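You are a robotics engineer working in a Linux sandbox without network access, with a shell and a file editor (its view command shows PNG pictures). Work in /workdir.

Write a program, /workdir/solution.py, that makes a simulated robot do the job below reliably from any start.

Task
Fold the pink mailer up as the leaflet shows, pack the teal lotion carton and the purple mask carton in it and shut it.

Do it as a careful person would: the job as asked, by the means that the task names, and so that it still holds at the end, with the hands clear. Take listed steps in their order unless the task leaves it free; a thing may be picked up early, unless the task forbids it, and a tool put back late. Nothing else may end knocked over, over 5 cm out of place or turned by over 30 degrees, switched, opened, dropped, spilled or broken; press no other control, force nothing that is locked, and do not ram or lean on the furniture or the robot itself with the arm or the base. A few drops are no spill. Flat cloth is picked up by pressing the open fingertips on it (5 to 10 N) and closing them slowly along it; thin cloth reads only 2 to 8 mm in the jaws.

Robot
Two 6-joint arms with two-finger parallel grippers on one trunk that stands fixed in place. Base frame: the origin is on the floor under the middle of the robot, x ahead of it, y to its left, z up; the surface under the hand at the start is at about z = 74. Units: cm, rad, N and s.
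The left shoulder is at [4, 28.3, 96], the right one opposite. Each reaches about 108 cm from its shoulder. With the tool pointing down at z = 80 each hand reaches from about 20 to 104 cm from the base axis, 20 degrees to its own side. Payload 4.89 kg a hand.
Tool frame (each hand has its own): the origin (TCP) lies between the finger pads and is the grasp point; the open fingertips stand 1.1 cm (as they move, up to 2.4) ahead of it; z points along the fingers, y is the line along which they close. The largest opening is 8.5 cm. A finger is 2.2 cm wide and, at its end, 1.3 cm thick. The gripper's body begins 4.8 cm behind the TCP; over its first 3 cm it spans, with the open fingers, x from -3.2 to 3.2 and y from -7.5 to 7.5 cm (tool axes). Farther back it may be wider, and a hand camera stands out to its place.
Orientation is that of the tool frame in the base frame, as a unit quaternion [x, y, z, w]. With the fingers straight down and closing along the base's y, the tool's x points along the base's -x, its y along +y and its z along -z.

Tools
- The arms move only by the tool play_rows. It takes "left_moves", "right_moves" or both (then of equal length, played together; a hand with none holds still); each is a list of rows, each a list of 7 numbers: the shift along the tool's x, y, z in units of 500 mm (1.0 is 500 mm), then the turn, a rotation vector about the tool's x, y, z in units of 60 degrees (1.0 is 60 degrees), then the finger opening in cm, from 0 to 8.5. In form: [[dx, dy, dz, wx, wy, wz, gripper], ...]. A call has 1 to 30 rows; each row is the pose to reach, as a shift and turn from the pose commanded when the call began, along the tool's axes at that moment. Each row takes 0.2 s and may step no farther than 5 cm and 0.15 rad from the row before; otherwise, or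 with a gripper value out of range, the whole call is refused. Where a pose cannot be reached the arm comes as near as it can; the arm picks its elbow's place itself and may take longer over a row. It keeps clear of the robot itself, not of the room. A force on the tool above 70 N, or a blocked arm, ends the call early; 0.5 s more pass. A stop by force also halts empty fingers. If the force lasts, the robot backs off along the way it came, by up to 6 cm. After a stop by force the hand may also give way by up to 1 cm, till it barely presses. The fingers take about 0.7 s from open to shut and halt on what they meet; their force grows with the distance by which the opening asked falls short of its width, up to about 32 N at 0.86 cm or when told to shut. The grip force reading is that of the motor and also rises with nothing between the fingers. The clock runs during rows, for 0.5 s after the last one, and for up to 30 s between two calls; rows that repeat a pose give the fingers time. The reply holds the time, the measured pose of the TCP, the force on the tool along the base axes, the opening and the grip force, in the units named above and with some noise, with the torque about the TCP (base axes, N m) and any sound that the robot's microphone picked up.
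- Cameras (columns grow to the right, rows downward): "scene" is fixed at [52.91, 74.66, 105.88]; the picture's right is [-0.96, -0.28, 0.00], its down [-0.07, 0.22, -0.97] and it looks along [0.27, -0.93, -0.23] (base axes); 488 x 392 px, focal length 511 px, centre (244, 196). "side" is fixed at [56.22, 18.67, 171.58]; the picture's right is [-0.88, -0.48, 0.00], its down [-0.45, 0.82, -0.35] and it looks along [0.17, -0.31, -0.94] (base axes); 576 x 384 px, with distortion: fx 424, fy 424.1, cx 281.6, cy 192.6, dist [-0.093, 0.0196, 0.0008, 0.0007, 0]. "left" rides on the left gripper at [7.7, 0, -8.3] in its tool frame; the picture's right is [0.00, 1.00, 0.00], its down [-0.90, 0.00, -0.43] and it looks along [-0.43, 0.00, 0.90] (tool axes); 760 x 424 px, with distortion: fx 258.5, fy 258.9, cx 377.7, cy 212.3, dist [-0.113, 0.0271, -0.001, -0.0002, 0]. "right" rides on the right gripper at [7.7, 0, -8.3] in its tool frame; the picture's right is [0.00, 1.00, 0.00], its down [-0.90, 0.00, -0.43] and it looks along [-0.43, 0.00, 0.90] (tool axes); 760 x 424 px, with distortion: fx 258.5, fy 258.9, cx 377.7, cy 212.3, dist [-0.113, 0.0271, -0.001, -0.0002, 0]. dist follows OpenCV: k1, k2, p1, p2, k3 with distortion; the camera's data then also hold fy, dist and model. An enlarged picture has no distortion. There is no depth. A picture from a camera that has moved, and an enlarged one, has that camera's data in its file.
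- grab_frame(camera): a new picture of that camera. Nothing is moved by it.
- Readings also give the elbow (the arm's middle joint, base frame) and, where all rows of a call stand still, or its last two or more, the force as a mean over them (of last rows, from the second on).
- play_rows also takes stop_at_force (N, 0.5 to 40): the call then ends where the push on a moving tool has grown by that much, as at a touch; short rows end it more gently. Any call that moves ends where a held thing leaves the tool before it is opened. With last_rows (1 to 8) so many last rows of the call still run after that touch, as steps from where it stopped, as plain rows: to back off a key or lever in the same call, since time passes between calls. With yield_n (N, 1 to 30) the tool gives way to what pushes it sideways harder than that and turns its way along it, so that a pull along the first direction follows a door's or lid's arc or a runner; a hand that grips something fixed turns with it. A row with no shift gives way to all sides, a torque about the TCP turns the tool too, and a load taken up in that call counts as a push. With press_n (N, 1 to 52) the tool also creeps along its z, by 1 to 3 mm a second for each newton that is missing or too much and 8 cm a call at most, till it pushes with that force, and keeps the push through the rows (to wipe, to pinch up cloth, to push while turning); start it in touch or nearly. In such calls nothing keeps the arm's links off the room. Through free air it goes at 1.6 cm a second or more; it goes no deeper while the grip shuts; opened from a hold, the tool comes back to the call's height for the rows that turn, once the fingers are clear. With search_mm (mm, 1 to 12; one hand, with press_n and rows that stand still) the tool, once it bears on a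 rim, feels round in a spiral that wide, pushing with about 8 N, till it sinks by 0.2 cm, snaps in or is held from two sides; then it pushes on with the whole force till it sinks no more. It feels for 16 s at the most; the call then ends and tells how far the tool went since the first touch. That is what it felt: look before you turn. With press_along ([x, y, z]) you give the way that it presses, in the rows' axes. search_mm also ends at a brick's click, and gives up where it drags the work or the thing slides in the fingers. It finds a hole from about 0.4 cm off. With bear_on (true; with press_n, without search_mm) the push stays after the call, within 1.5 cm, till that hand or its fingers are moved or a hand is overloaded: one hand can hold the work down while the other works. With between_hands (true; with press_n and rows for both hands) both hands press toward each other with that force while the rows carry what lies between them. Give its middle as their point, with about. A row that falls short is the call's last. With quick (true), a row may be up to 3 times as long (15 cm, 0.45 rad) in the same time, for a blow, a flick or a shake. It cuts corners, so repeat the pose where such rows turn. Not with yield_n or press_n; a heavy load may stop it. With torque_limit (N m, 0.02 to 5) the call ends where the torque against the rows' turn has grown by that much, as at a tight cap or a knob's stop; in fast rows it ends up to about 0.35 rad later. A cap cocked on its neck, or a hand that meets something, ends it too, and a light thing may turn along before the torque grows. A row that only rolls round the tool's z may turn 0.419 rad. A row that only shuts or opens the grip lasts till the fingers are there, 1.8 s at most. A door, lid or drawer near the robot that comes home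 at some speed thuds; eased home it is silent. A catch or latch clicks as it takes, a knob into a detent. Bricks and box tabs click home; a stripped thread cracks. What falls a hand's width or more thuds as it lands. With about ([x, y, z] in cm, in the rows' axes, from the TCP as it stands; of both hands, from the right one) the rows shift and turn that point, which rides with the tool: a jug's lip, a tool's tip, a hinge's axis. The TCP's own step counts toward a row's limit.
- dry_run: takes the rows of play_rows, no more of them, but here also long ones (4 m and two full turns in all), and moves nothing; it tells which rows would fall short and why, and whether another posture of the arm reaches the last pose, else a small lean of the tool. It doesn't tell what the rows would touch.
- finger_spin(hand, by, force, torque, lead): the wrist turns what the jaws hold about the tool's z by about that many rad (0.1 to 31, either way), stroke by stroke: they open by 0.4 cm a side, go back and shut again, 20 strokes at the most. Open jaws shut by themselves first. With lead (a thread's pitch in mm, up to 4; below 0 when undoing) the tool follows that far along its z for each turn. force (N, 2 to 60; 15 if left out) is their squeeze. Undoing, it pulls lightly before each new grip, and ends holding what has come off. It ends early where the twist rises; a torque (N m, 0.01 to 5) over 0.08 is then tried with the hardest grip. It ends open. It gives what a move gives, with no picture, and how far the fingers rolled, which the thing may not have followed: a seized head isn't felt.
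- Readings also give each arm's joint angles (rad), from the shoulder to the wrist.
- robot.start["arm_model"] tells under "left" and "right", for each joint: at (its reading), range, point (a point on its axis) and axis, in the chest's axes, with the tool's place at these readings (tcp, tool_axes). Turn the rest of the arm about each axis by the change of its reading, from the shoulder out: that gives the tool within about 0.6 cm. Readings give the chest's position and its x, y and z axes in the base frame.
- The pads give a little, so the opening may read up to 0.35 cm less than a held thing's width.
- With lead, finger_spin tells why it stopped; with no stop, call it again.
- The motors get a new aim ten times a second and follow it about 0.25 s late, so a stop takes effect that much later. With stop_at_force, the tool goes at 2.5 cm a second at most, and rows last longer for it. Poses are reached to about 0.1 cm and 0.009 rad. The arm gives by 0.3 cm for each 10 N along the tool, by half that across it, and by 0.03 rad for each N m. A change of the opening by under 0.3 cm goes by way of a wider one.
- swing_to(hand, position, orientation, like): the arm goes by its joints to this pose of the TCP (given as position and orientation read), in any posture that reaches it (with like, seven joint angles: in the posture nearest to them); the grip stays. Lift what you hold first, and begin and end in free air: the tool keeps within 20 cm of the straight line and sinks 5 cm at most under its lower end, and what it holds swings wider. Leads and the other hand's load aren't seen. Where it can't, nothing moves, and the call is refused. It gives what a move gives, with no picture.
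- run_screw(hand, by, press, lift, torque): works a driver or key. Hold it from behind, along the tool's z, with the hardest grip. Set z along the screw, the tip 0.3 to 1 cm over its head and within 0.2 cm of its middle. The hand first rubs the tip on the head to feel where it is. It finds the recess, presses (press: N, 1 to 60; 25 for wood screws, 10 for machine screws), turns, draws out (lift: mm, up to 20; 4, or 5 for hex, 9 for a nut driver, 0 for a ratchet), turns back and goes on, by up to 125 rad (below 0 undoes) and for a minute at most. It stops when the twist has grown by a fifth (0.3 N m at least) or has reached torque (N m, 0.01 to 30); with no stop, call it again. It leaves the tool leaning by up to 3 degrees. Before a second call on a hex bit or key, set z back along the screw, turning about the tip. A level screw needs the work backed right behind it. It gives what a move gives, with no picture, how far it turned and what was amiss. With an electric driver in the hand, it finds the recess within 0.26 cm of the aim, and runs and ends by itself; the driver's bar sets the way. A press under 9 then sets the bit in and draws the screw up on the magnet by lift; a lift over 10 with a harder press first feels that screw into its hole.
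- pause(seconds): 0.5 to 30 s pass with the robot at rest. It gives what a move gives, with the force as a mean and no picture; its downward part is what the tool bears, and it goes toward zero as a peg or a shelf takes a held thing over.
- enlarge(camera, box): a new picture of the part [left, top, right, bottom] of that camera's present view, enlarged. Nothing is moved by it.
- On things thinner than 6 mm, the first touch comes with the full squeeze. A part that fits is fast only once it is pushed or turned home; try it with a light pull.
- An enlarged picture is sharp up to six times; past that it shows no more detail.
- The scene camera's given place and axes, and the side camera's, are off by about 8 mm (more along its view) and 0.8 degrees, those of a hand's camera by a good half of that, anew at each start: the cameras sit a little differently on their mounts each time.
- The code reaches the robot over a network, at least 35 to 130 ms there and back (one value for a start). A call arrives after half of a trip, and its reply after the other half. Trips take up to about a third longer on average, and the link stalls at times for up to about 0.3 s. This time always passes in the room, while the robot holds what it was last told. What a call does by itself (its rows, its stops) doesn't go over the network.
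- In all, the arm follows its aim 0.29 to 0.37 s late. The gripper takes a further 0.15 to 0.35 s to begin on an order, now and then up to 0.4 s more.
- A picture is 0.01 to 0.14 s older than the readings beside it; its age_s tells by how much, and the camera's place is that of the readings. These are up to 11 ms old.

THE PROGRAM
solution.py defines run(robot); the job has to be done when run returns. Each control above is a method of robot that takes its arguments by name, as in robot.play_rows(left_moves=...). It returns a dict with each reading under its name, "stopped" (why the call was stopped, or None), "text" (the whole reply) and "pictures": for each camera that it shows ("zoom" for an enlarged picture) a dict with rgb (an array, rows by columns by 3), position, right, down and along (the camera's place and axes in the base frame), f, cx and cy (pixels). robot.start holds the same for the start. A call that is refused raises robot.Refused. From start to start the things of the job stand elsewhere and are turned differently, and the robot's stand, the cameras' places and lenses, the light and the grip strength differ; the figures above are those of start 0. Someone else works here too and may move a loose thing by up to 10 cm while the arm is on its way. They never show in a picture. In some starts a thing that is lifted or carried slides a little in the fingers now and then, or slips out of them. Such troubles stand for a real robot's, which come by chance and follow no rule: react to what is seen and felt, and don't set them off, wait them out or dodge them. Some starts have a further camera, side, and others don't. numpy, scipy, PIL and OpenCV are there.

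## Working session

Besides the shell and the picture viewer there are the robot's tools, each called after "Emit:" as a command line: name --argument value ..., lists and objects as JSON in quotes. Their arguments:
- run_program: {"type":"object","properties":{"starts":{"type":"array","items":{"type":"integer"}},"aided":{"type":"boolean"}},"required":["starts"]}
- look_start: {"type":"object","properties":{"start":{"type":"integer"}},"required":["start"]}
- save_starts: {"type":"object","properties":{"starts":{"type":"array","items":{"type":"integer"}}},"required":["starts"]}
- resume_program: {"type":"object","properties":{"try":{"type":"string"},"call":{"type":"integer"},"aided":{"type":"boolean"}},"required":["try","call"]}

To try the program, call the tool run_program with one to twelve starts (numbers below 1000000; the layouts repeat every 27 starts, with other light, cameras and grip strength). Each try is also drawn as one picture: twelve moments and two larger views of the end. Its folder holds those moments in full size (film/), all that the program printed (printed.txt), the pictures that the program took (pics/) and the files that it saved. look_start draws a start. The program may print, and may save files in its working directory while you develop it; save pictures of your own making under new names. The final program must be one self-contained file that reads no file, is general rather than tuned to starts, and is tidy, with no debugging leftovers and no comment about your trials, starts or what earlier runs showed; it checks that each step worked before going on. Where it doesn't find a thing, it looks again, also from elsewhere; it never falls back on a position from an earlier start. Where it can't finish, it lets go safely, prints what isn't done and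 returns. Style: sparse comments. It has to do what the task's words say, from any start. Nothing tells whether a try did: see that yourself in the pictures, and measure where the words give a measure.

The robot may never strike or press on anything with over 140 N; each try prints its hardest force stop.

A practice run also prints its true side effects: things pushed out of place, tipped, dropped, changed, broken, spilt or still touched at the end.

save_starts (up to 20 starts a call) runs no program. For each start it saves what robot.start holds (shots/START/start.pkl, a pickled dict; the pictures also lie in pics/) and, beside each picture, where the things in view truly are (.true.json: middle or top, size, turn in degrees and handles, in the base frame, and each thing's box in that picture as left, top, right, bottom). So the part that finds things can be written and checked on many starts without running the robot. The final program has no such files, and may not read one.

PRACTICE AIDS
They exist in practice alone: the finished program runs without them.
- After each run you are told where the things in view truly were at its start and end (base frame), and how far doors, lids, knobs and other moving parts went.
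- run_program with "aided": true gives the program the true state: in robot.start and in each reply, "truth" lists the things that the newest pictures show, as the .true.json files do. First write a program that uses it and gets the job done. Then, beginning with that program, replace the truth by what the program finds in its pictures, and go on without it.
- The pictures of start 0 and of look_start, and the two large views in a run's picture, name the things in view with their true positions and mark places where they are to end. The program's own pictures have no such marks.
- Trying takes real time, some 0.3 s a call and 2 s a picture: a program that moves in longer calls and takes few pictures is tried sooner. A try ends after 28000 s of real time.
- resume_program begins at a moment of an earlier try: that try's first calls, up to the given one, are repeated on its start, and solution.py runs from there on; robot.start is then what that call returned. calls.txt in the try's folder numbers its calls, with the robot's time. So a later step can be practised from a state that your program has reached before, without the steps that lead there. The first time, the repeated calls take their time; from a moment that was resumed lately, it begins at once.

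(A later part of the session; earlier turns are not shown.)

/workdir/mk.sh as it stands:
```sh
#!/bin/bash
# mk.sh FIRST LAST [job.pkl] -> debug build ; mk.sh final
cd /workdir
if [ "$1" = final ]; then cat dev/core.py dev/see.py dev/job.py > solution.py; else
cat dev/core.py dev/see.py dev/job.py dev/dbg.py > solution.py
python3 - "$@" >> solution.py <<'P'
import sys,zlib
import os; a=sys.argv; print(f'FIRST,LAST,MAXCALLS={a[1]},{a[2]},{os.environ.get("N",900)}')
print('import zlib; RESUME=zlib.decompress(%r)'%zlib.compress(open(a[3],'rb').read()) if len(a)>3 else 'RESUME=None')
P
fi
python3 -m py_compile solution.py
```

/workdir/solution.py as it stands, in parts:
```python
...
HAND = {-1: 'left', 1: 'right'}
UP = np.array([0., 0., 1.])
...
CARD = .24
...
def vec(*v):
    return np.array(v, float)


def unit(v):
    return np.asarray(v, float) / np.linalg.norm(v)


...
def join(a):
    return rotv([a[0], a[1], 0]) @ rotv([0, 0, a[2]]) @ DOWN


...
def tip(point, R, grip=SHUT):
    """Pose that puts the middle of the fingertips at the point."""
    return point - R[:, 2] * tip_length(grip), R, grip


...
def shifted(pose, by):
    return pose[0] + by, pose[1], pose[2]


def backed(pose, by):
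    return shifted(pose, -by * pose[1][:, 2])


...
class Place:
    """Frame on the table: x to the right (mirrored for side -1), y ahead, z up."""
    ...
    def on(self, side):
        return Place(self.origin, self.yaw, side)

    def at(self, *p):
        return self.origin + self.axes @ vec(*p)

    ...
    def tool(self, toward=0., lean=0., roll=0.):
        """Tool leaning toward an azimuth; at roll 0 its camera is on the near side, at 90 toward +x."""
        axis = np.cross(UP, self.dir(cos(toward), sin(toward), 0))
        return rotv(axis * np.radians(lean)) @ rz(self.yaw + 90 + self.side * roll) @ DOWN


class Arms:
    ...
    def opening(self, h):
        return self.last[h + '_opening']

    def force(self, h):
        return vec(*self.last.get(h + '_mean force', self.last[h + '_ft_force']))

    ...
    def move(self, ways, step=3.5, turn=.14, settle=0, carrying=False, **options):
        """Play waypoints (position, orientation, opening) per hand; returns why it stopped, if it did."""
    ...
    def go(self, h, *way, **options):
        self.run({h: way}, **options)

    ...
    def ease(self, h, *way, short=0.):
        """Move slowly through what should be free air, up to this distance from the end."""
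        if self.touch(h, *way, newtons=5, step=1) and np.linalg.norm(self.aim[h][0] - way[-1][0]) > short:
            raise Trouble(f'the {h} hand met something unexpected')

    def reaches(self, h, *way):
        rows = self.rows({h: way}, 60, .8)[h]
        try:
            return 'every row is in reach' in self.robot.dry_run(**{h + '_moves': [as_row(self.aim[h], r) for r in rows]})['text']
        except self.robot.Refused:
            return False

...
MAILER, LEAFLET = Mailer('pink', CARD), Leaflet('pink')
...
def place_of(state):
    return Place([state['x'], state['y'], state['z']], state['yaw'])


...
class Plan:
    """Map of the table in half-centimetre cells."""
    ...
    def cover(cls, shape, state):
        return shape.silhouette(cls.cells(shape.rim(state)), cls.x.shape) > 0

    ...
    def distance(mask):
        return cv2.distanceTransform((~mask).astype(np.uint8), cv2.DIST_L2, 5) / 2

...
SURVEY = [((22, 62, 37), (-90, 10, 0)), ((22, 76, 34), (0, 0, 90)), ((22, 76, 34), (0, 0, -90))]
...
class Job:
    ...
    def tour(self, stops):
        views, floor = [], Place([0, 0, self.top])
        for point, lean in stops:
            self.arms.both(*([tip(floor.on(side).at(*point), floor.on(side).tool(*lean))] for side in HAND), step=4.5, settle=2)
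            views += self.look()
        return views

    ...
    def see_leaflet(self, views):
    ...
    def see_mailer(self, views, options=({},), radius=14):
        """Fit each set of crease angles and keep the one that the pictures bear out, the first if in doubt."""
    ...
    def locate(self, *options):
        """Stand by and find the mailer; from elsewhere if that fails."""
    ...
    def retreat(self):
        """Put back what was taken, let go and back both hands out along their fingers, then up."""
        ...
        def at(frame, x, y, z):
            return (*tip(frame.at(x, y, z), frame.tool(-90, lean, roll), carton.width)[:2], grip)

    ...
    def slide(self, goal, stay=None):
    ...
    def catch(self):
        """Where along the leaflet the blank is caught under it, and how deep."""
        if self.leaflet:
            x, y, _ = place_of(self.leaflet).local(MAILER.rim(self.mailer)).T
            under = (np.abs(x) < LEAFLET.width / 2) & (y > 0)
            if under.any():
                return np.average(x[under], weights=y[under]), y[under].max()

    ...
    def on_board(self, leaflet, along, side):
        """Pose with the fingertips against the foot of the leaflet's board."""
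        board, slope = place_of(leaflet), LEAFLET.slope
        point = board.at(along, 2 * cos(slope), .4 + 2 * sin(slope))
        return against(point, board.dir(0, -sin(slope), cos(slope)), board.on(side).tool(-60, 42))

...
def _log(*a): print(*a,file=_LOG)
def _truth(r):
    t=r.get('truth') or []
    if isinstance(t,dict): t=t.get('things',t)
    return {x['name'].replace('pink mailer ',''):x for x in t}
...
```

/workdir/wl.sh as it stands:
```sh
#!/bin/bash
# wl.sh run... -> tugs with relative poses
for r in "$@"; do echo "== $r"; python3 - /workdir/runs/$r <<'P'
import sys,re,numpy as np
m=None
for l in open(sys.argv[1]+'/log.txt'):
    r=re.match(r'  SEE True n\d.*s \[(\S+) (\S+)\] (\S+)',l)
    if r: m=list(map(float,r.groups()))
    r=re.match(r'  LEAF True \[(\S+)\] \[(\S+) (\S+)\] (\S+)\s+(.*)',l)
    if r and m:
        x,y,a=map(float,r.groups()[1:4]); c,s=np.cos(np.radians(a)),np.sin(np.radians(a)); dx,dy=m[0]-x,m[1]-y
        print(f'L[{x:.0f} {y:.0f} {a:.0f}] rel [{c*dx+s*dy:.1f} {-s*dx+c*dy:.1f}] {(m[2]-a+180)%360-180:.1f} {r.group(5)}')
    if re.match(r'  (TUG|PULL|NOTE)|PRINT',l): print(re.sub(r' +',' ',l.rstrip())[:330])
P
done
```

View /workdir/runs/050_start14/film.png

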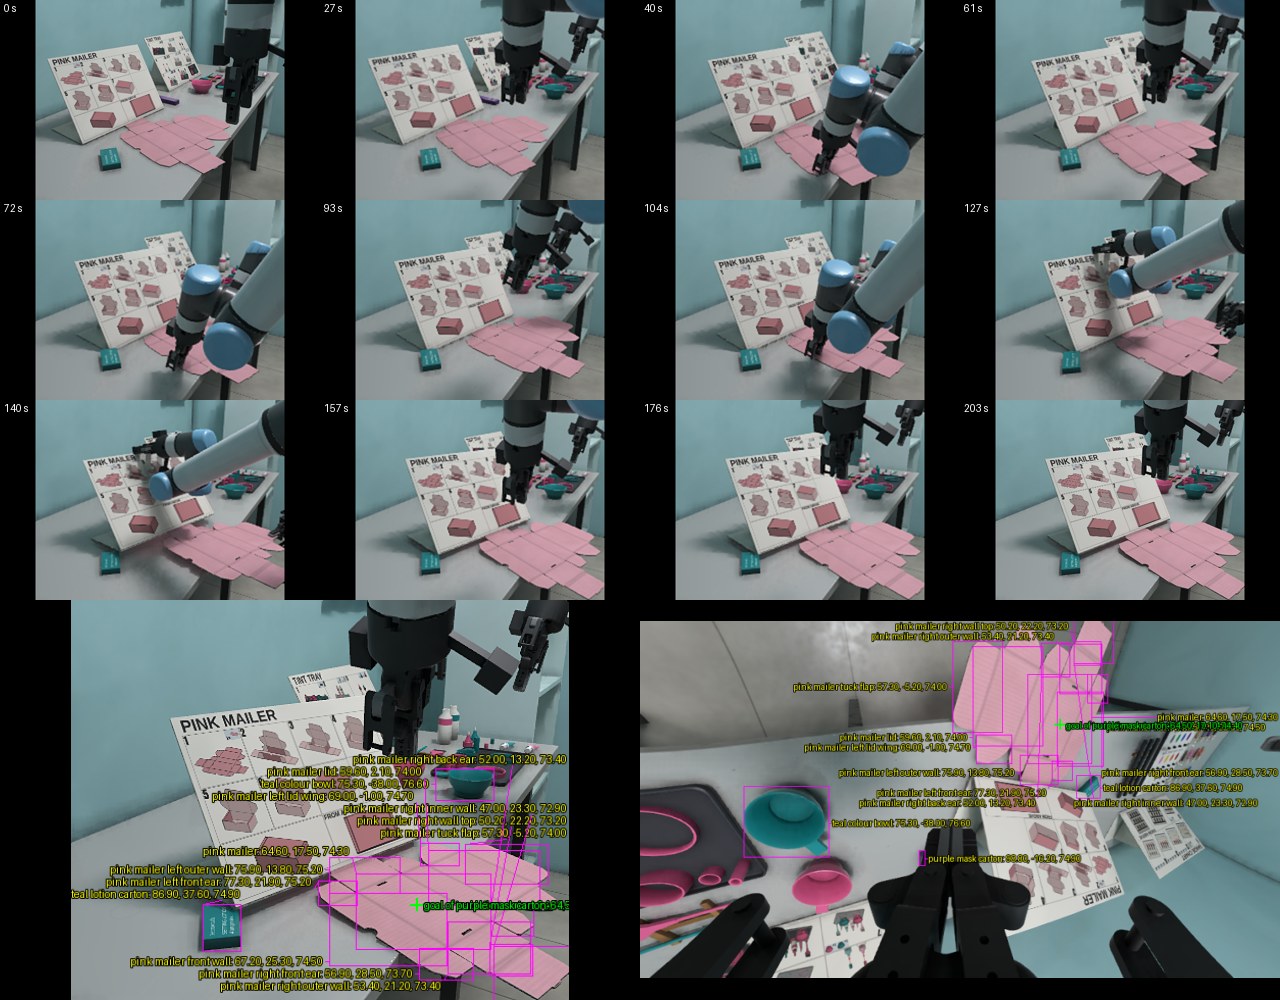

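```bash
cd /workdir; grep -E " slide" runs/050_start4/log.txt | cut -c1-215 | head -14; grep -E " slide" runs/050_start14/log.txt | cut -c1-215 | sed -n '3,5p;15,24p'
```

```text
#13 t29 slide:900 l[76.2 15.2 87.8] r[ 77.1 -15.3  87.7] lF[ 1. -0. -0.]g0.01 rF[1. 0. 0.]g0.00 | [75.5, -4.7, 74.2] -20 t1 B=-1   
#16 t31 slide:902 l[76.7 15.1 79.3] r[ 77.  -15.4  79.4] lF[-0. -0. -0.]g0.01 rF[1. 0. 0.]g0.00 | [75.6, -4.8, 74.2] -19 t1    
#17 t33 slide:903 l[76.6 15.2 77.4] r[ 77.1 -15.3  77.4] lF[-0.  0. -0.]g0.01 rF[ 0. -1. -0.]g0.00 | [75.6, -4.8, 74.2] -19 t1    
#18 t34 slide:905 l[76.5 15.2 76.8] r[ 77.1 -15.4  76.8] lF[-1.  2. 14.]g0.01 rF[-3. -3. 12.]g0.00 | [75.7, -4.9, 74.2] -19 t1 B=-2 L=1 ro=1   
#19 t36 slide:906 l[76.3 15.3 77. ] r[ 76.9 -15.4  77.1] lF[-2.  1.  2.]g0.01 rF[-2. -2.  5.]g1.06 | [75.5, -4.9, 74.2] -19 t1 B=-2 rfe=1 lfe=1 ro=1   STOP stopped in row 3 (right hand): the force on the tool passed
PRINT slide the blank to the edge: a move was stopped: stopped in row 3 (right hand): the force on the tool passed its limit at 70 N (the readings are from after the stop); the commanded pose is now the measured one
#26 t50 slide:900 l[76.1 14.  88.2] r[ 78.6 -16.5  88.1] lF[ 1.  0. -0.]g0.01 rF[ 1.  0. -0.]g0.00 | [76.1, -5.9, 74.2] -16 t1 F=1 B=-1 rt=4   
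#29 t52 slide:902 l[76.3 14.2 79.9] r[ 78.9 -16.7  79.7] lF[ 0.  0. -1.]g0.01 rF[-0.  0. -1.]g0.00 | [76.1, -6.2, 74.2] -16 t1 F=1 B=-1 rt=4   
#30 t53 slide:903 l[76.2 14.1 78. ] r[ 78.8 -16.7  77.7] lF[ 0. -0.  1.]g0.01 rF[ 0.  0. -0.]g0.00 | [76.1, -6.4, 74.2] -15 t1 F=1 B=-1 rt=4   
#31 t55 slide:905 l[76.3 14.1 76.9] r[ 78.8 -16.6  76.8] lF[-2. -2.  6.]g0.01 rF[-0.  0.  6.]g0.00 | [76.2, -6.5, 74.2] -15 t1 F=1 B=-2 rt=4 ri=-1   
#32 t57 slide:906 l[73.5 14.1 77. ] r[ 76.2 -16.6  77. ] lF[-0.  0.  4.]g0.01 rF[-1.  1.  2.]g0.00 | [74.4, -6.6, 74.2] -13 t1 F=1 B=-2 rfe=1 lfe=1 rt=4   STOP stopped in row 7 (right hand): the force on the tool pa
PRINT slide the blank to the edge: a move was stopped: stopped in row 7 (right hand): the force on the tool passed its limit at 70 N (the readings are from after the stop); the commanded pose is now the measured one
#38 t69 slide:900 l[77.7 15.7 87.7] r[ 78.9 -18.   88.1] lF[ 1. -0. -0.]g0.01 rF[ 1.  0. -0.]g0.00 | [74.9, -8.7, 74.3] -5 t1 F=1 B=-1 rt=4 ri=2   
#41 t71 slide:902 l[77.8 15.6 79.4] r[ 78.9 -18.1  79.6] lF[-0. -0.  0.]g0.01 rF[-1. -0.  0.]g0.00 | [74.9, -9.1, 74.2] -4 t1 rt=3 ri=1   
#17 t34 slide:903 l[79.8 29.  77.6] r[78.9 -1.7 77.4] lF[-0.  1.  1.]g0.00 rF[ 1.  0. -1.]g0.00 | [83.0, 18.2, 74.2] 154 t0    
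#18 t36 slide:905 l[79.7 28.9 76.9] r[78.9 -1.8 76.8] lF[-11.   3.  21.]g0.00 rF[-1. -2. 11.]g0.00 | [83.1, 18.2, 74.2] 154 t0 rfe=1   
#19 t40 slide:906 l[67.2 28.9 76.9] r[66.6 -1.8 76.8] lF[2. 1. 8.]g0.00 rF[ 6. -1. 12.]g0.00 | [75.2, 18.0, 74.2] 151 t0 lw=1   
#39 t67 slide:903 l[71.  28.3 77.4] r[69.2 -2.2 77.7] lF[-0. -0.  0.]g0.00 rF[-0.  1.  0.]g0.00 | [73.3, 16.0, 74.2] 158 t1 B=1 lw=1   
#40 t69 slide:905 l[71.  28.4 76.9] r[69.3 -2.2 76.8] lF[-2.  0. 17.]g0.00 rF[0. 1. 9.]g0.00 | [73.3, 15.8, 74.2] 159 t1 F=-2 lw=1   
#41 t72 slide:906 l[69.3 28.3 76.8] r[67.4 -2.3 76.9] lF[ 6.  2. 14.]g0.00 rF[ 1. -2.  8.]g0.00 | [71.7, 15.8, 74.2] 159 t1 F=-2 lw=1   
#42 t74 slide:908 l[68.9 28.3 86.9] r[67.1 -2.2 87.2] lF[-1.  0.  0.]g0.00 rF[-0. -0. -1.]g0.00 | [71.5, 15.6, 74.2] 160 t1 lw=1   
#46 t79 slide:900 l[67.8 26.2 87.9] r[69.8 -4.3 87.7] lF[ 0. -0. -0.]g0.00 rF[ 0.  0. -0.]g0.00 | [71.4, 15.1, 74.2] 163 t0    
#49 t82 slide:902 l[68.  26.2 79.5] r[69.7 -4.2 79.4] lF[-0.  0. -0.]g0.00 rF[-0. -0.  0.]g0.00 | [71.4, 14.8, 74.2] 164 t0 ro=-1   
#50 t83 slide:903 l[68.  26.2 77.5] r[69.9 -4.2 77.3] lF[-0.  0.  0.]g0.00 rF[ 1.  0. -0.]g0.00 | [71.3, 14.6, 74.2] 165 t0 ro=-1   
#51 t85 slide:905 l[68.  26.3 76.9] r[69.8 -4.3 76.8] lF[-7.  3. 22.]g0.00 rF[-2.  1. 15.]g0.00 | [71.4, 14.5, 74.2] 165 t0 rfe=1   
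#52 t86 slide:906 l[67.1 26.4 77.1] r[69.  -4.2 77. ] lF[0. 0. 0.]g0.00 rF[ 0. -1.  3.]g0.00 | [71.0, 14.5, 74.2] 165 t0 rfe=1 lw=1   STOP stopped in row 5 (left hand): the force on the tool passed its limit at 70 N
PRINT slide the blank to the edge: a move was stopped: stopped in row 5 (left hand): the force on the tool passed its limit at 70 N (the readings are from after the stop); the commanded pose is now the measured one
```

```bash
cd /workdir; cat > dev/x5.py <<'E'

def _corner(self, side):
    firm = Plan.distance(~Plan.cover(MAILER, self.mailer)) > 1.8
    return vec(*Plan.grid[firm][np.argmin((Plan.x + .3 * side * Plan.y)[firm])], self.top + CARD / 2)
def _look(self):
    self.locate()
    return self.see_leaflet(self.views) or self.see_leaflet(self.tour(SURVEY[:1]))
def _tr(self):
    m = _truth(self.arms.last).get('pink mailer')
    return f"{m['centre'][0]},{m['centre'][1]},{m['yaw']:.0f}" if m else ''
def _wiggle(self):
    arms = self.arms
    side = 1 if self.leaflet['y'] > self.mailer['y'] else -1
    hand, pusher = HAND[side], HAND[-side]
    for _ in range(4):
        blank = place_of(self.mailer)
        draw = _corner(self, side)[0] - self.edge + 2.8
        _log('  NOTE draw', round(draw, 1))
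        if draw < .8: break
        try: self.slide(Place(blank.origin - vec(1.15 * draw, 0, 0), blank.yaw))
        except Trouble: self.retreat()
        _look(self)
        if not self.catch(): raise SystemExit('FREE by dragging')
    P = _corner(self, side)
    for toward, lean in ((-22, 84), (-22, 76), (-15, 70), (-40, 70)):
        R = self.spot.on(side).tool(toward, lean, toward)
        pinch = (*tip(P + 1.4 * R[:, 2], R)[:2], 5)
        way = shifted(backed(pinch, 5), 14 * UP), backed(pinch, 5)
        if arms.reaches(hand, *way, pinch): break
    _log('  NOTE pinch', P, toward, lean)
    arms.go(hand, *way)
    arms.ease(hand, pinch)
    self.pinch(hand)
    def look():
        arms.go(pusher, tip(place_of(self.leaflet).at(-side * 10, -18, 24), self.spot.on(-side).tool(-50, 25)), settle=2)
        views = self.look(pusher); self.see_mailer(views); self.see_leaflet(views)
        if not self.catch(): raise SystemExit('FREE')
    def push(s, calls, rows, high):
        board, (along, depth) = place_of(self.leaflet), self.catch()
        s = np.clip(along + s, -19, 19)
        pose = self.on_board(self.leaflet, s, -side)
        u = unit((board.at(s, 0, 0) - P) * [1, 1, 0])
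        arms.go(pusher, *[shifted(pose, -5 * u + 8 * UP)] * high, shifted(pose, -(2 if high else 4) * u), step=3)
        out = []
        for _ in range(calls):
            why = arms.move({pusher: [arms.aim[pusher]]}, settle=rows - 1, press_n=25, press_along=[float(v) for v in u @ pose[1]], bear_on=True)
            d = arms.pose(pusher)[0] - pose[0]
            out.append(f"{d @ u:.2f} A{arms.force(hand) @ u:.0f} B{-arms.force(pusher) @ u:.0f},{arms.force(pusher)[2]:.0f} [{_tr(self)}]" + ('!' if why else ''))
            if why or d @ u > 6 or arms.opening(hand) < .1: break
        _log(f'  PULL s{s:.0f}', ' | '.join(out))
        arms.aim[pusher] = (*arms.pose(pusher), 0)
        arms.move({pusher: [shifted(arms.aim[pusher], -2 * u), shifted(pose, -5 * u + UP)]}, step=2)
        if arms.opening(hand) < .1: raise SystemExit('pinch lost')
    look()
    push(0, 6, 30, 1)
    look()
    for k in range(3):
        for j, s in enumerate((11, -11, 11, -11)):
            push(s, 2, 12, j == 0)
        look()
    raise SystemExit('caught')
def _fb(self):
    try: _wiggle(self)
    except Trouble as t: raise SystemExit(str(t))
Job.free_blank = _fb
E
N=170 ./mk.sh 0 1 && cat dev/x5.py >> solution.py && python3 -m py_compile solution.py
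```

```text
(no output)
```

Emit:
run_program --starts '[0,4,14,17]' --aided true

```text
start 0: the program crashed; ended at 220 s after 86 calls; force stops 0; side effects: care box left front ear is still touched; picture: runs/051_start0/film.png
truly, at the start (base frame, cm): pink mailer middle [77.7, -6.1, 74.3], turned -59.0 degrees; teal lotion carton middle [76.9, 20.4, 74.9], turned -165.0 degrees; pink mailer inside top [78.0, -5.9, 74.4], turned -59.0 degrees; purple mask carton middle [69.4, -35.1, 74.9], turned -21.0 degrees; pink mailer left inner wall middle [68.1, 9.8, 74.1], turned to 0.0 degrees (shut 90.0, open 0.0); pink mailer left wall top middle [69.8, 6.9, 74.1], turned to 0.1 degrees (shut 90.0, open 0.0); pink mailer right front ear middle [76.4, -19.5, 74.4], turned to -0.0 degrees (shut 90.0, open 0.0); pink mailer left outer wall middle [71.5, 4.0, 74.1], turned to 0.7 degrees (shut 90.0, open 0.0); pink mailer front wall middle [70.7, -10.4, 74.3], turned to 0.0 degrees (shut 90.0, open 0.0); pink mailer left front ear middle [65.2, -1.1, 74.2], turned to 0.9 degrees (shut 90.0, open 0.0); pink mailer left back ear middle [79.0, 7.2, 74.2], turned to 0.9 degrees (shut 90.0, open 0.0); teal colour bowl middle [70.3, -53.0, 76.6], turned 20.0 degrees; pink mailer right outer wall middle [83.9, -16.3, 74.4], turned to -0.6 degrees (shut 90.0, open 0.0); pink mailer right wall top middle [85.6, -19.2, 74.4], turned to -0.2 degrees (shut 90.0, open 0.0); pink mailer right inner wall middle [87.3, -22.0, 74.4], turned to -0.1 degrees (shut 90.0, open 0.0); clamp bar middle [78.0, 44.8, 75.4], turned 0.0 degrees
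truly, at the end (base frame, cm): pink mailer middle [72.0, 0.4, 74.2], turned -39.0 degrees; teal lotion carton middle [73.4, 27.2, 74.9], turned -174.0 degrees; pink mailer inside top [72.3, 0.7, 74.4], turned -39.0 degrees; purple mask carton middle [69.4, -35.1, 74.9], turned -21.0 degrees; pink mailer left front ear middle [58.6, 0.8, 74.3], turned to -1.7 degrees (shut 90.0, open 0.0); pink mailer left outer wall middle [62.8, 7.9, 74.2], turned to 0.1 degrees (shut 90.0, open 0.0); pink mailer front wall middle [66.9, -6.0, 74.4], turned to 1.5 degrees (shut 90.0, open 0.0); pink mailer left wall top middle [60.1, 10.0, 74.2], turned to 0.1 degrees (shut 90.0, open 0.0); pink mailer left inner wall middle [57.6, 12.0, 74.2], turned to 0.1 degrees (shut 90.0, open 0.0); pink mailer left back ear middle [68.7, 13.4, 74.2], turned to 0.5 degrees (shut 90.0, open 0.0); pink mailer right front ear middle [75.4, -12.6, 74.4], turned to -0.1 degrees (shut 90.0, open 0.0); pink mailer back wall middle [77.2, 6.8, 74.2], turned to 0.5 degrees (shut 90.0, open 0.0); pink mailer right outer wall middle [81.3, -7.0, 74.2], turned to -0.0 degrees (shut 90.0, open 0.0); pink mailer lid middle [82.2, 13.1, 74.2], turned to 0.3 degrees (shut 90.0, open 0.0); pink mailer left lid wing middle [74.5, 19.3, 74.2], turned to 0.7 degrees (shut 90.0, open 0.0); pink mailer right back ear middle [85.5, 0.0, 74.2], turned to 0.1 degrees (shut 90.0, open 0.0)
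truly, parts that move: pink mailer left inner wall turns from 90 (shut) to 0 (open) degrees: 0 at the start, 0 to 0.4 on the way, 0.1 at the end; pink mailer left wall top turns from 90 (shut) to 0 (open) degrees: 0.1 at the start, 0 to 0.8 on the way, 0.1 at the end; pink mailer right front ear turns from 90 (shut) to 0 (open) degrees: -0 at the start, -0.1 to -0 on the way, -0.1 at the end; pink mailer left outer wall turns from 90 (shut) to 0 (open) degrees: 0.7 at the start, -0.6 to 0.8 on the way, 0.1 at the end; pink mailer front wall turns from 90 (shut) to 0 (open) degrees: 0 at the start, 0 to 2.2 on the way, 1.5 at the end; pink mailer left front ear turns from 90 (shut) to 0 (open) degrees: 0.9 at the start, -3.5 to 0.9 on the way, -1.7 at the end; pink mailer left back ear turns from 90 (shut) to 0 (open) degrees: 0.9 at the start, 0.5 to 1 on the way, 0.5 at the end; pink mailer right outer wall turns from 90 (shut) to 0 (open) degrees: -0.6 at the start, -2.1 to -0 on the way, -0 at the end
FREE

start 4: the program crashed; ended at 271 s after 116 calls; force stops 1, the hardest at 70 N; side effects: care box left inner is still touched; picture: runs/051_start4/film.png
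truly, at the start (base frame, cm): pink mailer middle [73.4, -2.7, 74.2], turned -25.0 degrees; teal lotion carton middle [73.1, 35.2, 74.9], turned -97.0 degrees; pink mailer inside top [73.6, -2.4, 74.4], turned -25.0 degrees; purple mask carton middle [79.9, -31.2, 74.9], turned 82.0 degrees; pink mailer left lid wing middle [71.4, 16.2, 74.3], turned to -0.0 degrees (shut 90.0, open 0.0); pink mailer left back ear middle [67.2, 9.2, 74.3], turned to -0.0 degrees (shut 90.0, open 0.0); pink mailer left inner wall middle [56.7, 5.2, 74.3], turned to 0.0 degrees (shut 90.0, open 0.0); pink mailer left wall top middle [59.6, 3.8, 74.2], turned to 0.1 degrees (shut 90.0, open 0.0); pink mailer left outer wall middle [62.7, 2.4, 74.2], turned to 0.1 degrees (shut 90.0, open 0.0); pink mailer lid middle [80.4, 12.0, 74.3], turned to -0.5 degrees (shut 90.0, open 0.0); pink mailer back wall middle [77.0, 4.7, 74.3], turned to -1.1 degrees (shut 90.0, open 0.0); pink mailer front wall middle [69.9, -10.1, 74.2], turned to 1.1 degrees (shut 90.0, open 0.0); pink mailer tuck flap middle [83.7, 18.9, 74.2], turned to 0.0 degrees (shut 90.0, open 0.0); pink mailer left front ear middle [60.3, -5.4, 74.2], turned to 0.2 degrees (shut 90.0, open 0.0); clamp bar middle [73.0, 44.8, 75.4], turned 0.0 degrees; pink mailer right front ear middle [79.7, -14.6, 74.2], turned to 0.2 degrees (shut 90.0, open 0.0)
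truly, at the end (base frame, cm): pink mailer middle [71.1, -10.0, 74.2], turned 4.0 degrees; teal lotion carton middle [73.1, 35.2, 74.9], turned -97.0 degrees; pink mailer inside top [71.1, -9.6, 74.3], turned 4.0 degrees; purple mask carton middle [79.9, -31.2, 74.9], turned 82.0 degrees; pink mailer left inner wall middle [52.6, -11.3, 74.1], turned to 0.2 degrees (shut 90.0, open 0.0); pink mailer left wall top middle [55.9, -11.0, 74.1], turned to -0.2 degrees (shut 90.0, open 0.0); pink mailer left back ear middle [59.9, -2.7, 74.2], turned to 0.3 degrees (shut 90.0, open 0.0); pink mailer left outer wall middle [59.3, -10.8, 74.2], turned to -0.0 degrees (shut 90.0, open 0.0); pink mailer left lid wing middle [60.2, 5.5, 74.2], turned to 0.3 degrees (shut 90.0, open 0.0); pink mailer left front ear middle [61.0, -18.8, 74.2], turned to 0.3 degrees (shut 90.0, open 0.0); pink mailer back wall middle [70.6, -1.8, 74.2], turned to -0.0 degrees (shut 90.0, open 0.0); pink mailer lid middle [70.1, 6.2, 74.2], turned to -0.0 degrees (shut 90.0, open 0.0); pink mailer front wall middle [71.7, -18.2, 74.2], turned to 0.1 degrees (shut 90.0, open 0.0); pink mailer tuck flap middle [69.5, 13.8, 74.2], turned to 0.1 degrees (shut 90.0, open 0.0); pink mailer right front ear middle [82.4, -17.3, 74.2], turned to 0.4 degrees (shut 90.0, open 0.0); pink mailer right back ear middle [81.3, -1.3, 74.2], turned to 0.2 degrees (shut 90.0, open 0.0)
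truly, parts that move: pink mailer left lid wing turns from 90 (shut) to 0 (open) degrees: -0 at the start, -0 to 0.4 on the way, 0.3 at the end; pink mailer left back ear turns from 90 (shut) to 0 (open) degrees: -0 at the start, -0 to 0.3 on the way, 0.3 at the end; pink mailer left inner wall turns from 90 (shut) to 0 (open) degrees: 0 at the start, 0 to 0.5 on the way, 0.2 at the end; pink mailer left wall top turns from 90 (shut) to 0 (open) degrees: 0.1 at the start, -0.2 to 0.1 on the way, -0.2 at the end; pink mailer left outer wall turns from 90 (shut) to 0 (open) degrees: 0.1 at the start, 0 to 0.2 on the way, -0 at the end; pink mailer lid turns from 90 (shut) to 0 (open) degrees: -0.5 at the start, -0.6 to 1 on the way, -0 at the end; pink mailer back wall turns from 90 (shut) to 0 (open) degrees: -1.1 at the start, -1.8 to 0 on the way, -0 at the end; pink mailer front wall turns from 90 (shut) to 0 (open) degrees: 1.1 at the start, 0.1 to 1.3 on the way, 0.1 at the end
caught

start 14: the program crashed; ended at 112 s after 51 calls; force stops 0; side effects: care box right inner is still touched; picture: runs/051_start14/film.png
truly, at the start (base frame, cm): pink mailer middle [81.1, 16.7, 74.2], turned 160.0 degrees; teal lotion carton middle [88.4, 36.0, 74.9], turned -43.0 degrees; pink mailer inside top [80.9, 16.3, 74.3], turned 160.0 degrees; purple mask carton middle [98.8, -16.2, 74.9], turned -4.0 degrees; pink mailer right inner wall middle [63.6, 23.1, 74.2], turned to -0.0 degrees (shut 90.0, open 0.0); pink mailer right wall top middle [66.7, 22.0, 74.2], turned to -0.0 degrees (shut 90.0, open 0.0); pink mailer right front ear middle [73.8, 27.9, 74.2], turned to -0.0 degrees (shut 90.0, open 0.0); pink mailer right outer wall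 middle [69.9, 20.8, 74.2], turned to -0.0 degrees (shut 90.0, open 0.0); pink mailer right back ear middle [68.2, 12.8, 74.2], turned to 0.1 degrees (shut 90.0, open 0.0); pink mailer front wall middle [83.9, 24.3, 74.2], turned to -0.2 degrees (shut 90.0, open 0.0); clamp bar middle [83.0, 59.8, 75.4], turned 0.0 degrees; pink mailer right lid wing middle [66.1, 4.9, 74.2], turned to 0.1 degrees (shut 90.0, open 0.0)
truly, at the end (base frame, cm): pink mailer middle [80.4, 16.0, 74.4], turned 164.0 degrees; teal lotion carton middle [88.3, 36.2, 74.9], turned -43.0 degrees; pink mailer inside top [80.3, 15.6, 74.5], turned 164.0 degrees; purple mask carton middle [98.8, -16.2, 74.9], turned -4.0 degrees; pink mailer right inner wall middle [62.6, 21.2, 74.4], turned to 2.7 degrees (shut 90.0, open 0.0); pink mailer left front ear middle [93.0, 20.7, 74.6], turned to -0.4 degrees (shut 90.0, open 0.0); pink mailer right wall top middle [65.8, 20.3, 74.3], turned to -0.9 degrees (shut 90.0, open 0.0); pink mailer left outer wall middle [91.9, 12.7, 74.3], turned to -0.3 degrees (shut 90.0, open 0.0); pink mailer left wall top middle [95.1, 11.7, 74.3], turned to 0.8 degrees (shut 90.0, open 0.0); pink mailer right outer wall middle [69.0, 19.3, 74.4], turned to -0.5 degrees (shut 90.0, open 0.0); pink mailer left inner wall middle [98.3, 10.8, 74.5], turned to 2.3 degrees (shut 90.0, open 0.0); pink mailer front wall middle [82.7, 23.8, 74.7], turned to -0.2 degrees (shut 90.0, open 0.0); pink mailer right front ear middle [72.4, 26.7, 74.7], turned to 0.4 degrees (shut 90.0, open 0.0); pink mailer right back ear middle [67.9, 11.3, 74.2], turned to 0.3 degrees (shut 90.0, open 0.0); pink mailer left back ear middle [88.5, 5.3, 74.2], turned to 0.5 degrees (shut 90.0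, open 0.0); mailer leaflet middle [108.0, 16.7, 87.4], turned -69.0 degrees
truly, parts that move: pink mailer right inner wall turns from 90 (shut) to 0 (open) degrees: -0 at the start, -0 to 3.5 on the way, 2.7 at the end; pink mailer right wall top turns from 90 (shut) to 0 (open) degrees: -0 at the start, -1 to 0.1 on the way, -0.9 at the end; pink mailer right front ear turns from 90 (shut) to 0 (open) degrees: -0 at the start, -0.7 to 0.5 on the way, 0.4 at the end; pink mailer right outer wall turns from 90 (shut) to 0 (open) degrees: -0 at the start, -0.5 to 0.1 on the way, -0.5 at the end; pink mailer right back ear turns from 90 (shut) to 0 (open) degrees: 0.1 at the start, 0.1 to 0.3 on the way, 0.3 at the end; pink mailer front wall turns from 90 (shut) to 0 (open) degrees: -0.2 at the start, -0.9 to -0.1 on the way, -0.2 at the end; pink mailer right lid wing turns from 90 (shut) to 0 (open) degrees: 0.1 at the start, 0.1 to 0.4 on the way, 0.4 at the end; pink mailer tuck flap turns from 90 (shut) to 0 (open) degrees: 0 at the start, -0.1 to 0 on the way, 0 at the end
a move was stopped: out of reach

start 17: the program crashed; ended at 254 s after 104 calls; force stops 0; side effects: care box left front ear is still touched; picture: runs/051_start17/film.png
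truly, at the start (base frame, cm): pink mailer middle [79.0, 14.4, 74.3], turned -81.0 degrees; teal lotion carton middle [70.0, 39.8, 74.9], turned -93.0 degrees; pink mailer inside top [79.4, 14.5, 74.4], turned -81.0 degrees; purple mask carton middle [67.3, -12.7, 74.9], turned -46.0 degrees; pink mailer left inner wall middle [76.1, 32.8, 74.3], turned to -0.0 degrees (shut 90.0, open 0.0); pink mailer left front ear middle [69.4, 23.8, 74.2], turned to -0.0 degrees (shut 90.0, open 0.0); pink mailer left wall top middle [76.6, 29.5, 74.3], turned to -0.1 degrees (shut 90.0, open 0.0); clamp bar middle [78.0, 59.8, 75.4], turned 0.0 degrees; pink mailer right front ear middle [72.6, 2.5, 74.2], turned to 0.1 degrees (shut 90.0, open 0.0); pink mailer left outer wall middle [77.1, 26.2, 74.3], turned to -0.4 degrees (shut 90.0, open 0.0); clamp bar middle [78.0, 64.0, 75.4], turned 0.0 degrees; bar rest middle [78.0, 64.0, 74.5], turned 0.0 degrees; clamp bar middle [78.0, 68.2, 75.4], turned 0.0 degrees; pink mailer front wall middle [70.9, 13.1, 74.2], turned to 0.0 degrees (shut 90.0, open 0.0); pink mailer right inner wall middle [81.8, -4.0, 74.2], turned to -0.0 degrees (shut 90.0, open 0.0); pink mailer right wall top middle [81.3, -0.7, 74.2], turned to -0.0 degrees (shut 90.0, open 0.0)
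truly, at the end (base frame, cm): pink mailer middle [67.7, 14.8, 74.2], turned -74.0 degrees; teal lotion carton middle [67.6, 41.8, 74.9], turned -122.0 degrees; pink mailer inside top [68.1, 14.9, 74.3], turned -74.0 degrees; purple mask carton middle [67.3, -12.7, 74.9], turned -46.0 degrees; pink mailer left front ear middle [57.0, 23.0, 74.3], turned to 4.6 degrees (shut 90.0, open 0.0); pink mailer left outer wall middle [64.4, 26.3, 74.2], turned to 0.2 degrees (shut 90.0, open 0.0); pink mailer left wall top middle [63.5, 29.5, 74.2], turned to 0.5 degrees (shut 90.0, open 0.0); pink mailer left inner wall middle [62.6, 32.7, 74.3], turned to 0.7 degrees (shut 90.0, open 0.0); pink mailer front wall middle [59.8, 12.6, 74.1], turned to 0.4 degrees (shut 90.0, open 0.0); pink mailer left back ear middle [72.5, 27.4, 74.3], turned to -0.0 degrees (shut 90.0, open 0.0); pink mailer back wall middle [75.6, 17.1, 74.3], turned to 0.3 degrees (shut 90.0, open 0.0); pink mailer right front ear middle [62.9, 2.3, 74.2], turned to 0.2 degrees (shut 90.0, open 0.0); pink mailer left lid wing middle [80.6, 28.8, 74.3], turned to -0.0 degrees (shut 90.0, open 0.0); pink mailer right outer wall middle [70.9, 3.4, 74.2], turned to 0.0 degrees (shut 90.0, open 0.0); pink mailer right inner wall middle [72.8, -3.0, 74.2], turned to 0.4 degrees (shut 90.0, open 0.0); pink mailer right wall top middle [71.9, 0.1, 74.2], turned to 0.3 degrees (shut 90.0, open 0.0)
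truly, parts that move: pink mailer left inner wall turns from 90 (shut) to 0 (open) degrees: -0 at the start, -0 to 1 on the way, 0.7 at the end; pink mailer left front ear turns from 90 (shut) to 0 (open) degrees: -0 at the start, -0 to 5 on the way, 4.6 at the end; pink mailer left wall top turns from 90 (shut) to 0 (open) degrees: -0.1 at the start, -0.1 to 0.6 on the way, 0.5 at the end; pink mailer right front ear turns from 90 (shut) to 0 (open) degrees: 0.1 at the start, 0.1 to 0.3 on the way, 0.2 at the end; pink mailer left outer wall turns from 90 (shut) to 0 (open) degrees: -0.4 at the start, -1.8 to 0.2 on the way, 0.2 at the end; pink mailer front wall turns from 90 (shut) to 0 (open) degrees: 0 at the start, 0 to 0.8 on the way, 0.4 at the end; pink mailer right inner wall turns from 90 (shut) to 0 (open) degrees: -0 at the start, -0 to 0.6 on the way, 0.4 at the end; pink mailer right wall top turns from 90 (shut) to 0 (open) degrees: -0 at the start, -0 to 0.4 on the way, 0.3 at the end
caught
```

```bash
cd /workdir; ./wl.sh 051_start0 051_start4 051_start14 051_start17 | cut -c1-250
```

```text
== 051_start0
L[100 -1 -89] rel [4.0 -22.5] 27.3 [-3.4  3.8]
 NOTE draw 9.2
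L[92 -0 -90] rel [4.4 -22.4] 27.8 [-3.2  3.8]
 NOTE draw 1.7
L[91 -0 -90] rel [4.5 -22.4] 27.9 [-3.1  3.8]
 NOTE draw 0.7
 NOTE pinch [56. -0.5 74.12] -22 84
L[91 -1 -89] rel [4.0 -22.4] 26.2 [-3.1  4. ]
 PULL s-3 1.38 A10 B17,5 [69.2,-5.3,-63] | 2.07 A12 B23,8 [69.5,-5.3,-63] | 2.78 A12 B23,8 [69.7,-5.4,-63] | 3.41 A12 B23,9 [70.0,-5.5,-64] | 3.69 A12 B24,10 [70.3,-5.6,-64] | 3.89 A12 B24,9 [70.5,-5.7,-64]
L[94 -1 -92] rel [5.8 -23.7] 27.5 [-1.3  2.5]
 PULL s10 1.99 A4 B6,4 [70.2,-6.2,-66] | 4.09 A8 B11,8 [70.3,-6.2,-66]
 PULL s-12 -3.19 A13 B19,10 [71.7,-2.9,-52] | -1.81 A13 B18,11 [71.8,-2.4,-51]
 PULL s10 3.93 A1 B-1,0 [71.6,-2.4,-50] | 5.24 A1 B-1,0 [71.6,-2.4,-50]!
 PULL s-12 -1.50 A9 B11,4 [72.0,-2.0,-49] | 0.51 A11 B13,6 [72.2,-0.7,-44]
L[97 8 -55] rel [-6.6 -25.3] 11.9 [-8.1  1.8]
 PULL s3 1.14 A8 B10,4 [72.2,-0.5,-43] | 5.11 A4 B3,2 [72.1,0.4,-39]
 PULL s-19 3.45 A2 B-0,-0 [72.1,0.4,-39] | 8.59 A2 B1,1 [72.1,0.4,-39]
 PULL s3 3.52 A1 B-1,0 [72.1,0.4,-39] | 7.95 A1 B-1,0 [72.1,0.4,-39]!
 PULL s-19 3.23 A1 B-0,-0 [72.0,0.4,-39] | 10.54 A1 B-0,0 [72.0,0.4,-39]
L[102 16 -59] rel [-2.4 -33.9] 20.4 None
== 051_start4
L[93 -17 -88] rel [-12.3 -17.1] 68.1 [-6.4  4.5]
 NOTE draw 5.7
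L[92 -17 -87] rel [-11.6 -16.8] 70.7 [-6.2  5. ]
 NOTE draw 5.2
L[88 -16 -86] rel [-9.5 -16.5] 77.3 [-5.8  5.5]
 NOTE draw 1.2
L[87 -16 -87] rel [-6.3 -16.0] 87.6 [-5.6  5.6]
 NOTE draw 0.2
 NOTE pinch [50.5 -7. 74.12] -22 84
L[87 -15 -87] rel [-5.5 -15.8] 89.4 [-5.3  5.7]
 PULL s-5 0.58 A18 B20,2 [71.8,-10.4,3] | 0.62 A23 B25,3 [71.8,-10.4,3] | 0.62 A24 B25,3 [71.8,-10.3,3] | 0.64 A24 B25,3 [71.8,-10.3,3] | 0.65 A24 B25,3 [71.8,-10.3,3] | 0.66 A24 B25,3 [71.8,-10.3,3]
L[87 -15 -87] rel [-5.6 -15.6] 89.5 [-5.4  5.9]
 PULL s6 0.66 A13 B16,2 [71.6,-10.5,3] | 0.78 A21 B24,4 [71.7,-10.5,3]
 PULL s-16 0.11 A11 B12,1 [71.6,-10.2,3] | 0.24 A21 B24,3 [71.7,-10.2,3]
 PULL s6 0.33 A9 B10,1 [71.6,-10.4,3] | 0.58 A21 B24,3 [71.7,-10.4,3]
 PULL s-16 0.23 A10 B11,1 [71.6,-10.1,3] | 0.35 A20 B24,3 [71.7,-10.1,3]
L[87 -15 -87] rel [-5.7 -15.7] 89.4 [-5.5  5.9]
 PULL s6 0.13 A14 B16,2 [71.6,-10.4,3] | 0.36 A22 B24,3 [71.7,-10.4,3]
 PULL s-16 0.14 A11 B12,1 [71.6,-10.0,3] | 0.28 A20 B24,3 [71.7,-10.0,3]
 PULL s6 0.29 A9 B10,1 [71.6,-10.3,4] | 0.49 A20 B24,3 [71.7,-10.3,4]
 PULL s-16 0.32 A10 B12,1 [71.7,-10.0,3] | 0.42 A20 B24,3 [71.7,-10.0,3]
L[87 -15 -86] rel [-5.8 -15.7] 89.2 [-5.5  5.9]
 PULL s5 0.26 A14 B16,2 [71.7,-10.2,4] | 0.33 A21 B24,3 [71.7,-10.2,4]
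 PULL s-17 0.24 A10 B12,1 [71.6,-9.9,4] | 0.38 A20 B24,3 [71.8,-9.9,4]
 PULL s5 0.50 A9 B10,1 [71.6,-10.1,4] | 0.73 A20 B23,3 [71.7,-10.1,4]
 PULL s-17 0.03 A11 B12,1 [71.7,-9.8,4] | 0.14 A20 B24,3 [71.8,-9.8,4]
L[87 -15 -86] rel [-5.7 -15.6] 89.5 [-5.6  5.9]
== 051_start14
L[100 12 -99] rel [-3.1 -17.5] -106.0 [1.3 4.4]
 NOTE draw 3.7
L[97 12 -99] rel [-3.6 -17.0] -108.0 [1.4 4.8]
 NOTE draw 1.7
L[96 12 -98] rel [-2.7 -16.9] -105.6 [1.7 5. ]
 NOTE draw 0.2
 NOTE pinch [60.5 22. 74.12] -22 84
L[97 11 -90] rel [-4.0 -16.5] -110.0 [1.6 5.2]
 PULL s2 1.42 A16 B19,7 [79.9,15.3,162] | 3.19 A17 B22,14 [80.2,15.6,163] | 4.40 A17 B22,16 [80.5,15.8,164]!
L[100 13 -72] rel [-8.2 -17.8] -127.8 [1.5 2. ]
 PULL s12 -0.20 A6 B8,4 [80.5,16.0,164]!
== 051_start17
L[95 -0 -102] rel [-11.1 -19.1] 21.1 [-13.9   7.7]
 NOTE draw 12.7
L[85 1 -99] rel [-10.9 -19.1] 21.4 [-13.8   7.7]
 NOTE draw 1.7
L[84 1 -99] rel [-10.9 -19.1] 21.5 [-13.8   7.7]
 NOTE draw 0.2
 NOTE pinch [55.5 23.5 74.12] -22 84
L[84 1 -98] rel [-10.8 -19.2] 21.2 [-13.7   7.6]
 PULL s-14 0.46 A18 B21,4 [67.3,14.7,-77] | 0.50 A23 B25,5 [67.3,14.7,-77] | 0.54 A24 B25,5 [67.3,14.7,-77] | 0.57 A23 B25,5 [67.3,14.7,-77] | 0.62 A23 B25,5 [67.3,14.7,-77] | 0.65 A23 B25,5 [67.3,14.7,-77]
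L[85 1 -98] rel [-11.1 -19.3] 20.6 [-13.8   7.5]
 PULL s-3 0.26 A14 B18,3 [67.2,14.5,-77] | 0.49 A23 B24,6 [67.3,14.6,-77]
 PULL s-19 0.38 A10 B12,2 [67.4,14.8,-77] | 0.53 A23 B25,5 [67.5,14.9,-77]
 PULL s-3 0.55 A8 B11,3 [67.3,14.6,-77] | 0.75 A23 B24,6 [67.4,14.6,-77]
 PULL s-19 0.31 A11 B13,2 [67.5,14.9,-76] | 0.42 A23 B24,4 [67.6,14.9,-76]
L[85 1 -96] rel [-11.5 -19.4] 19.6 [-14.    7.4]
 PULL s-3 0.31 A15 B18,5 [67.5,14.6,-76] | 0.46 A23 B25,7 [67.5,14.6,-76]
 PULL s-19 0.28 A10 B13,3 [67.7,14.9,-76] | 0.38 A23 B25,5 [67.7,14.9,-76]
 PULL s-3 0.58 A7 B10,3 [67.6,14.6,-76] | 0.79 A22 B24,7 [67.6,14.7,-76]
 PULL s-19 0.31 A10 B12,3 [67.8,14.9,-75] | 0.43 A23 B25,5 [67.8,15.0,-75]
L[86 2 -94] rel [-11.8 -19.6] 18.9 [-14.1   7.3]
 PULL s-3 0.34 A15 B18,5 [67.8,14.7,-75] | 0.49 A24 B25,7 [67.8,14.7,-75]
 PULL s-19 0.35 A10 B13,3 [67.9,15.0,-75] | 0.45 A23 B24,5 [68.0,15.0,-75]
 PULL s-3 0.48 A8 B11,3 [67.8,14.8,-75] | 0.72 A22 B24,7 [67.9,14.8,-75]
 PULL s-19 0.38 A10 B12,3 [68.1,15.1,-74] | 0.51 A23 B25,5 [68.1,15.2,-74]
L[87 2 -92] rel [-12.0 -19.7] 18.3 [-14.2   7.2]
```

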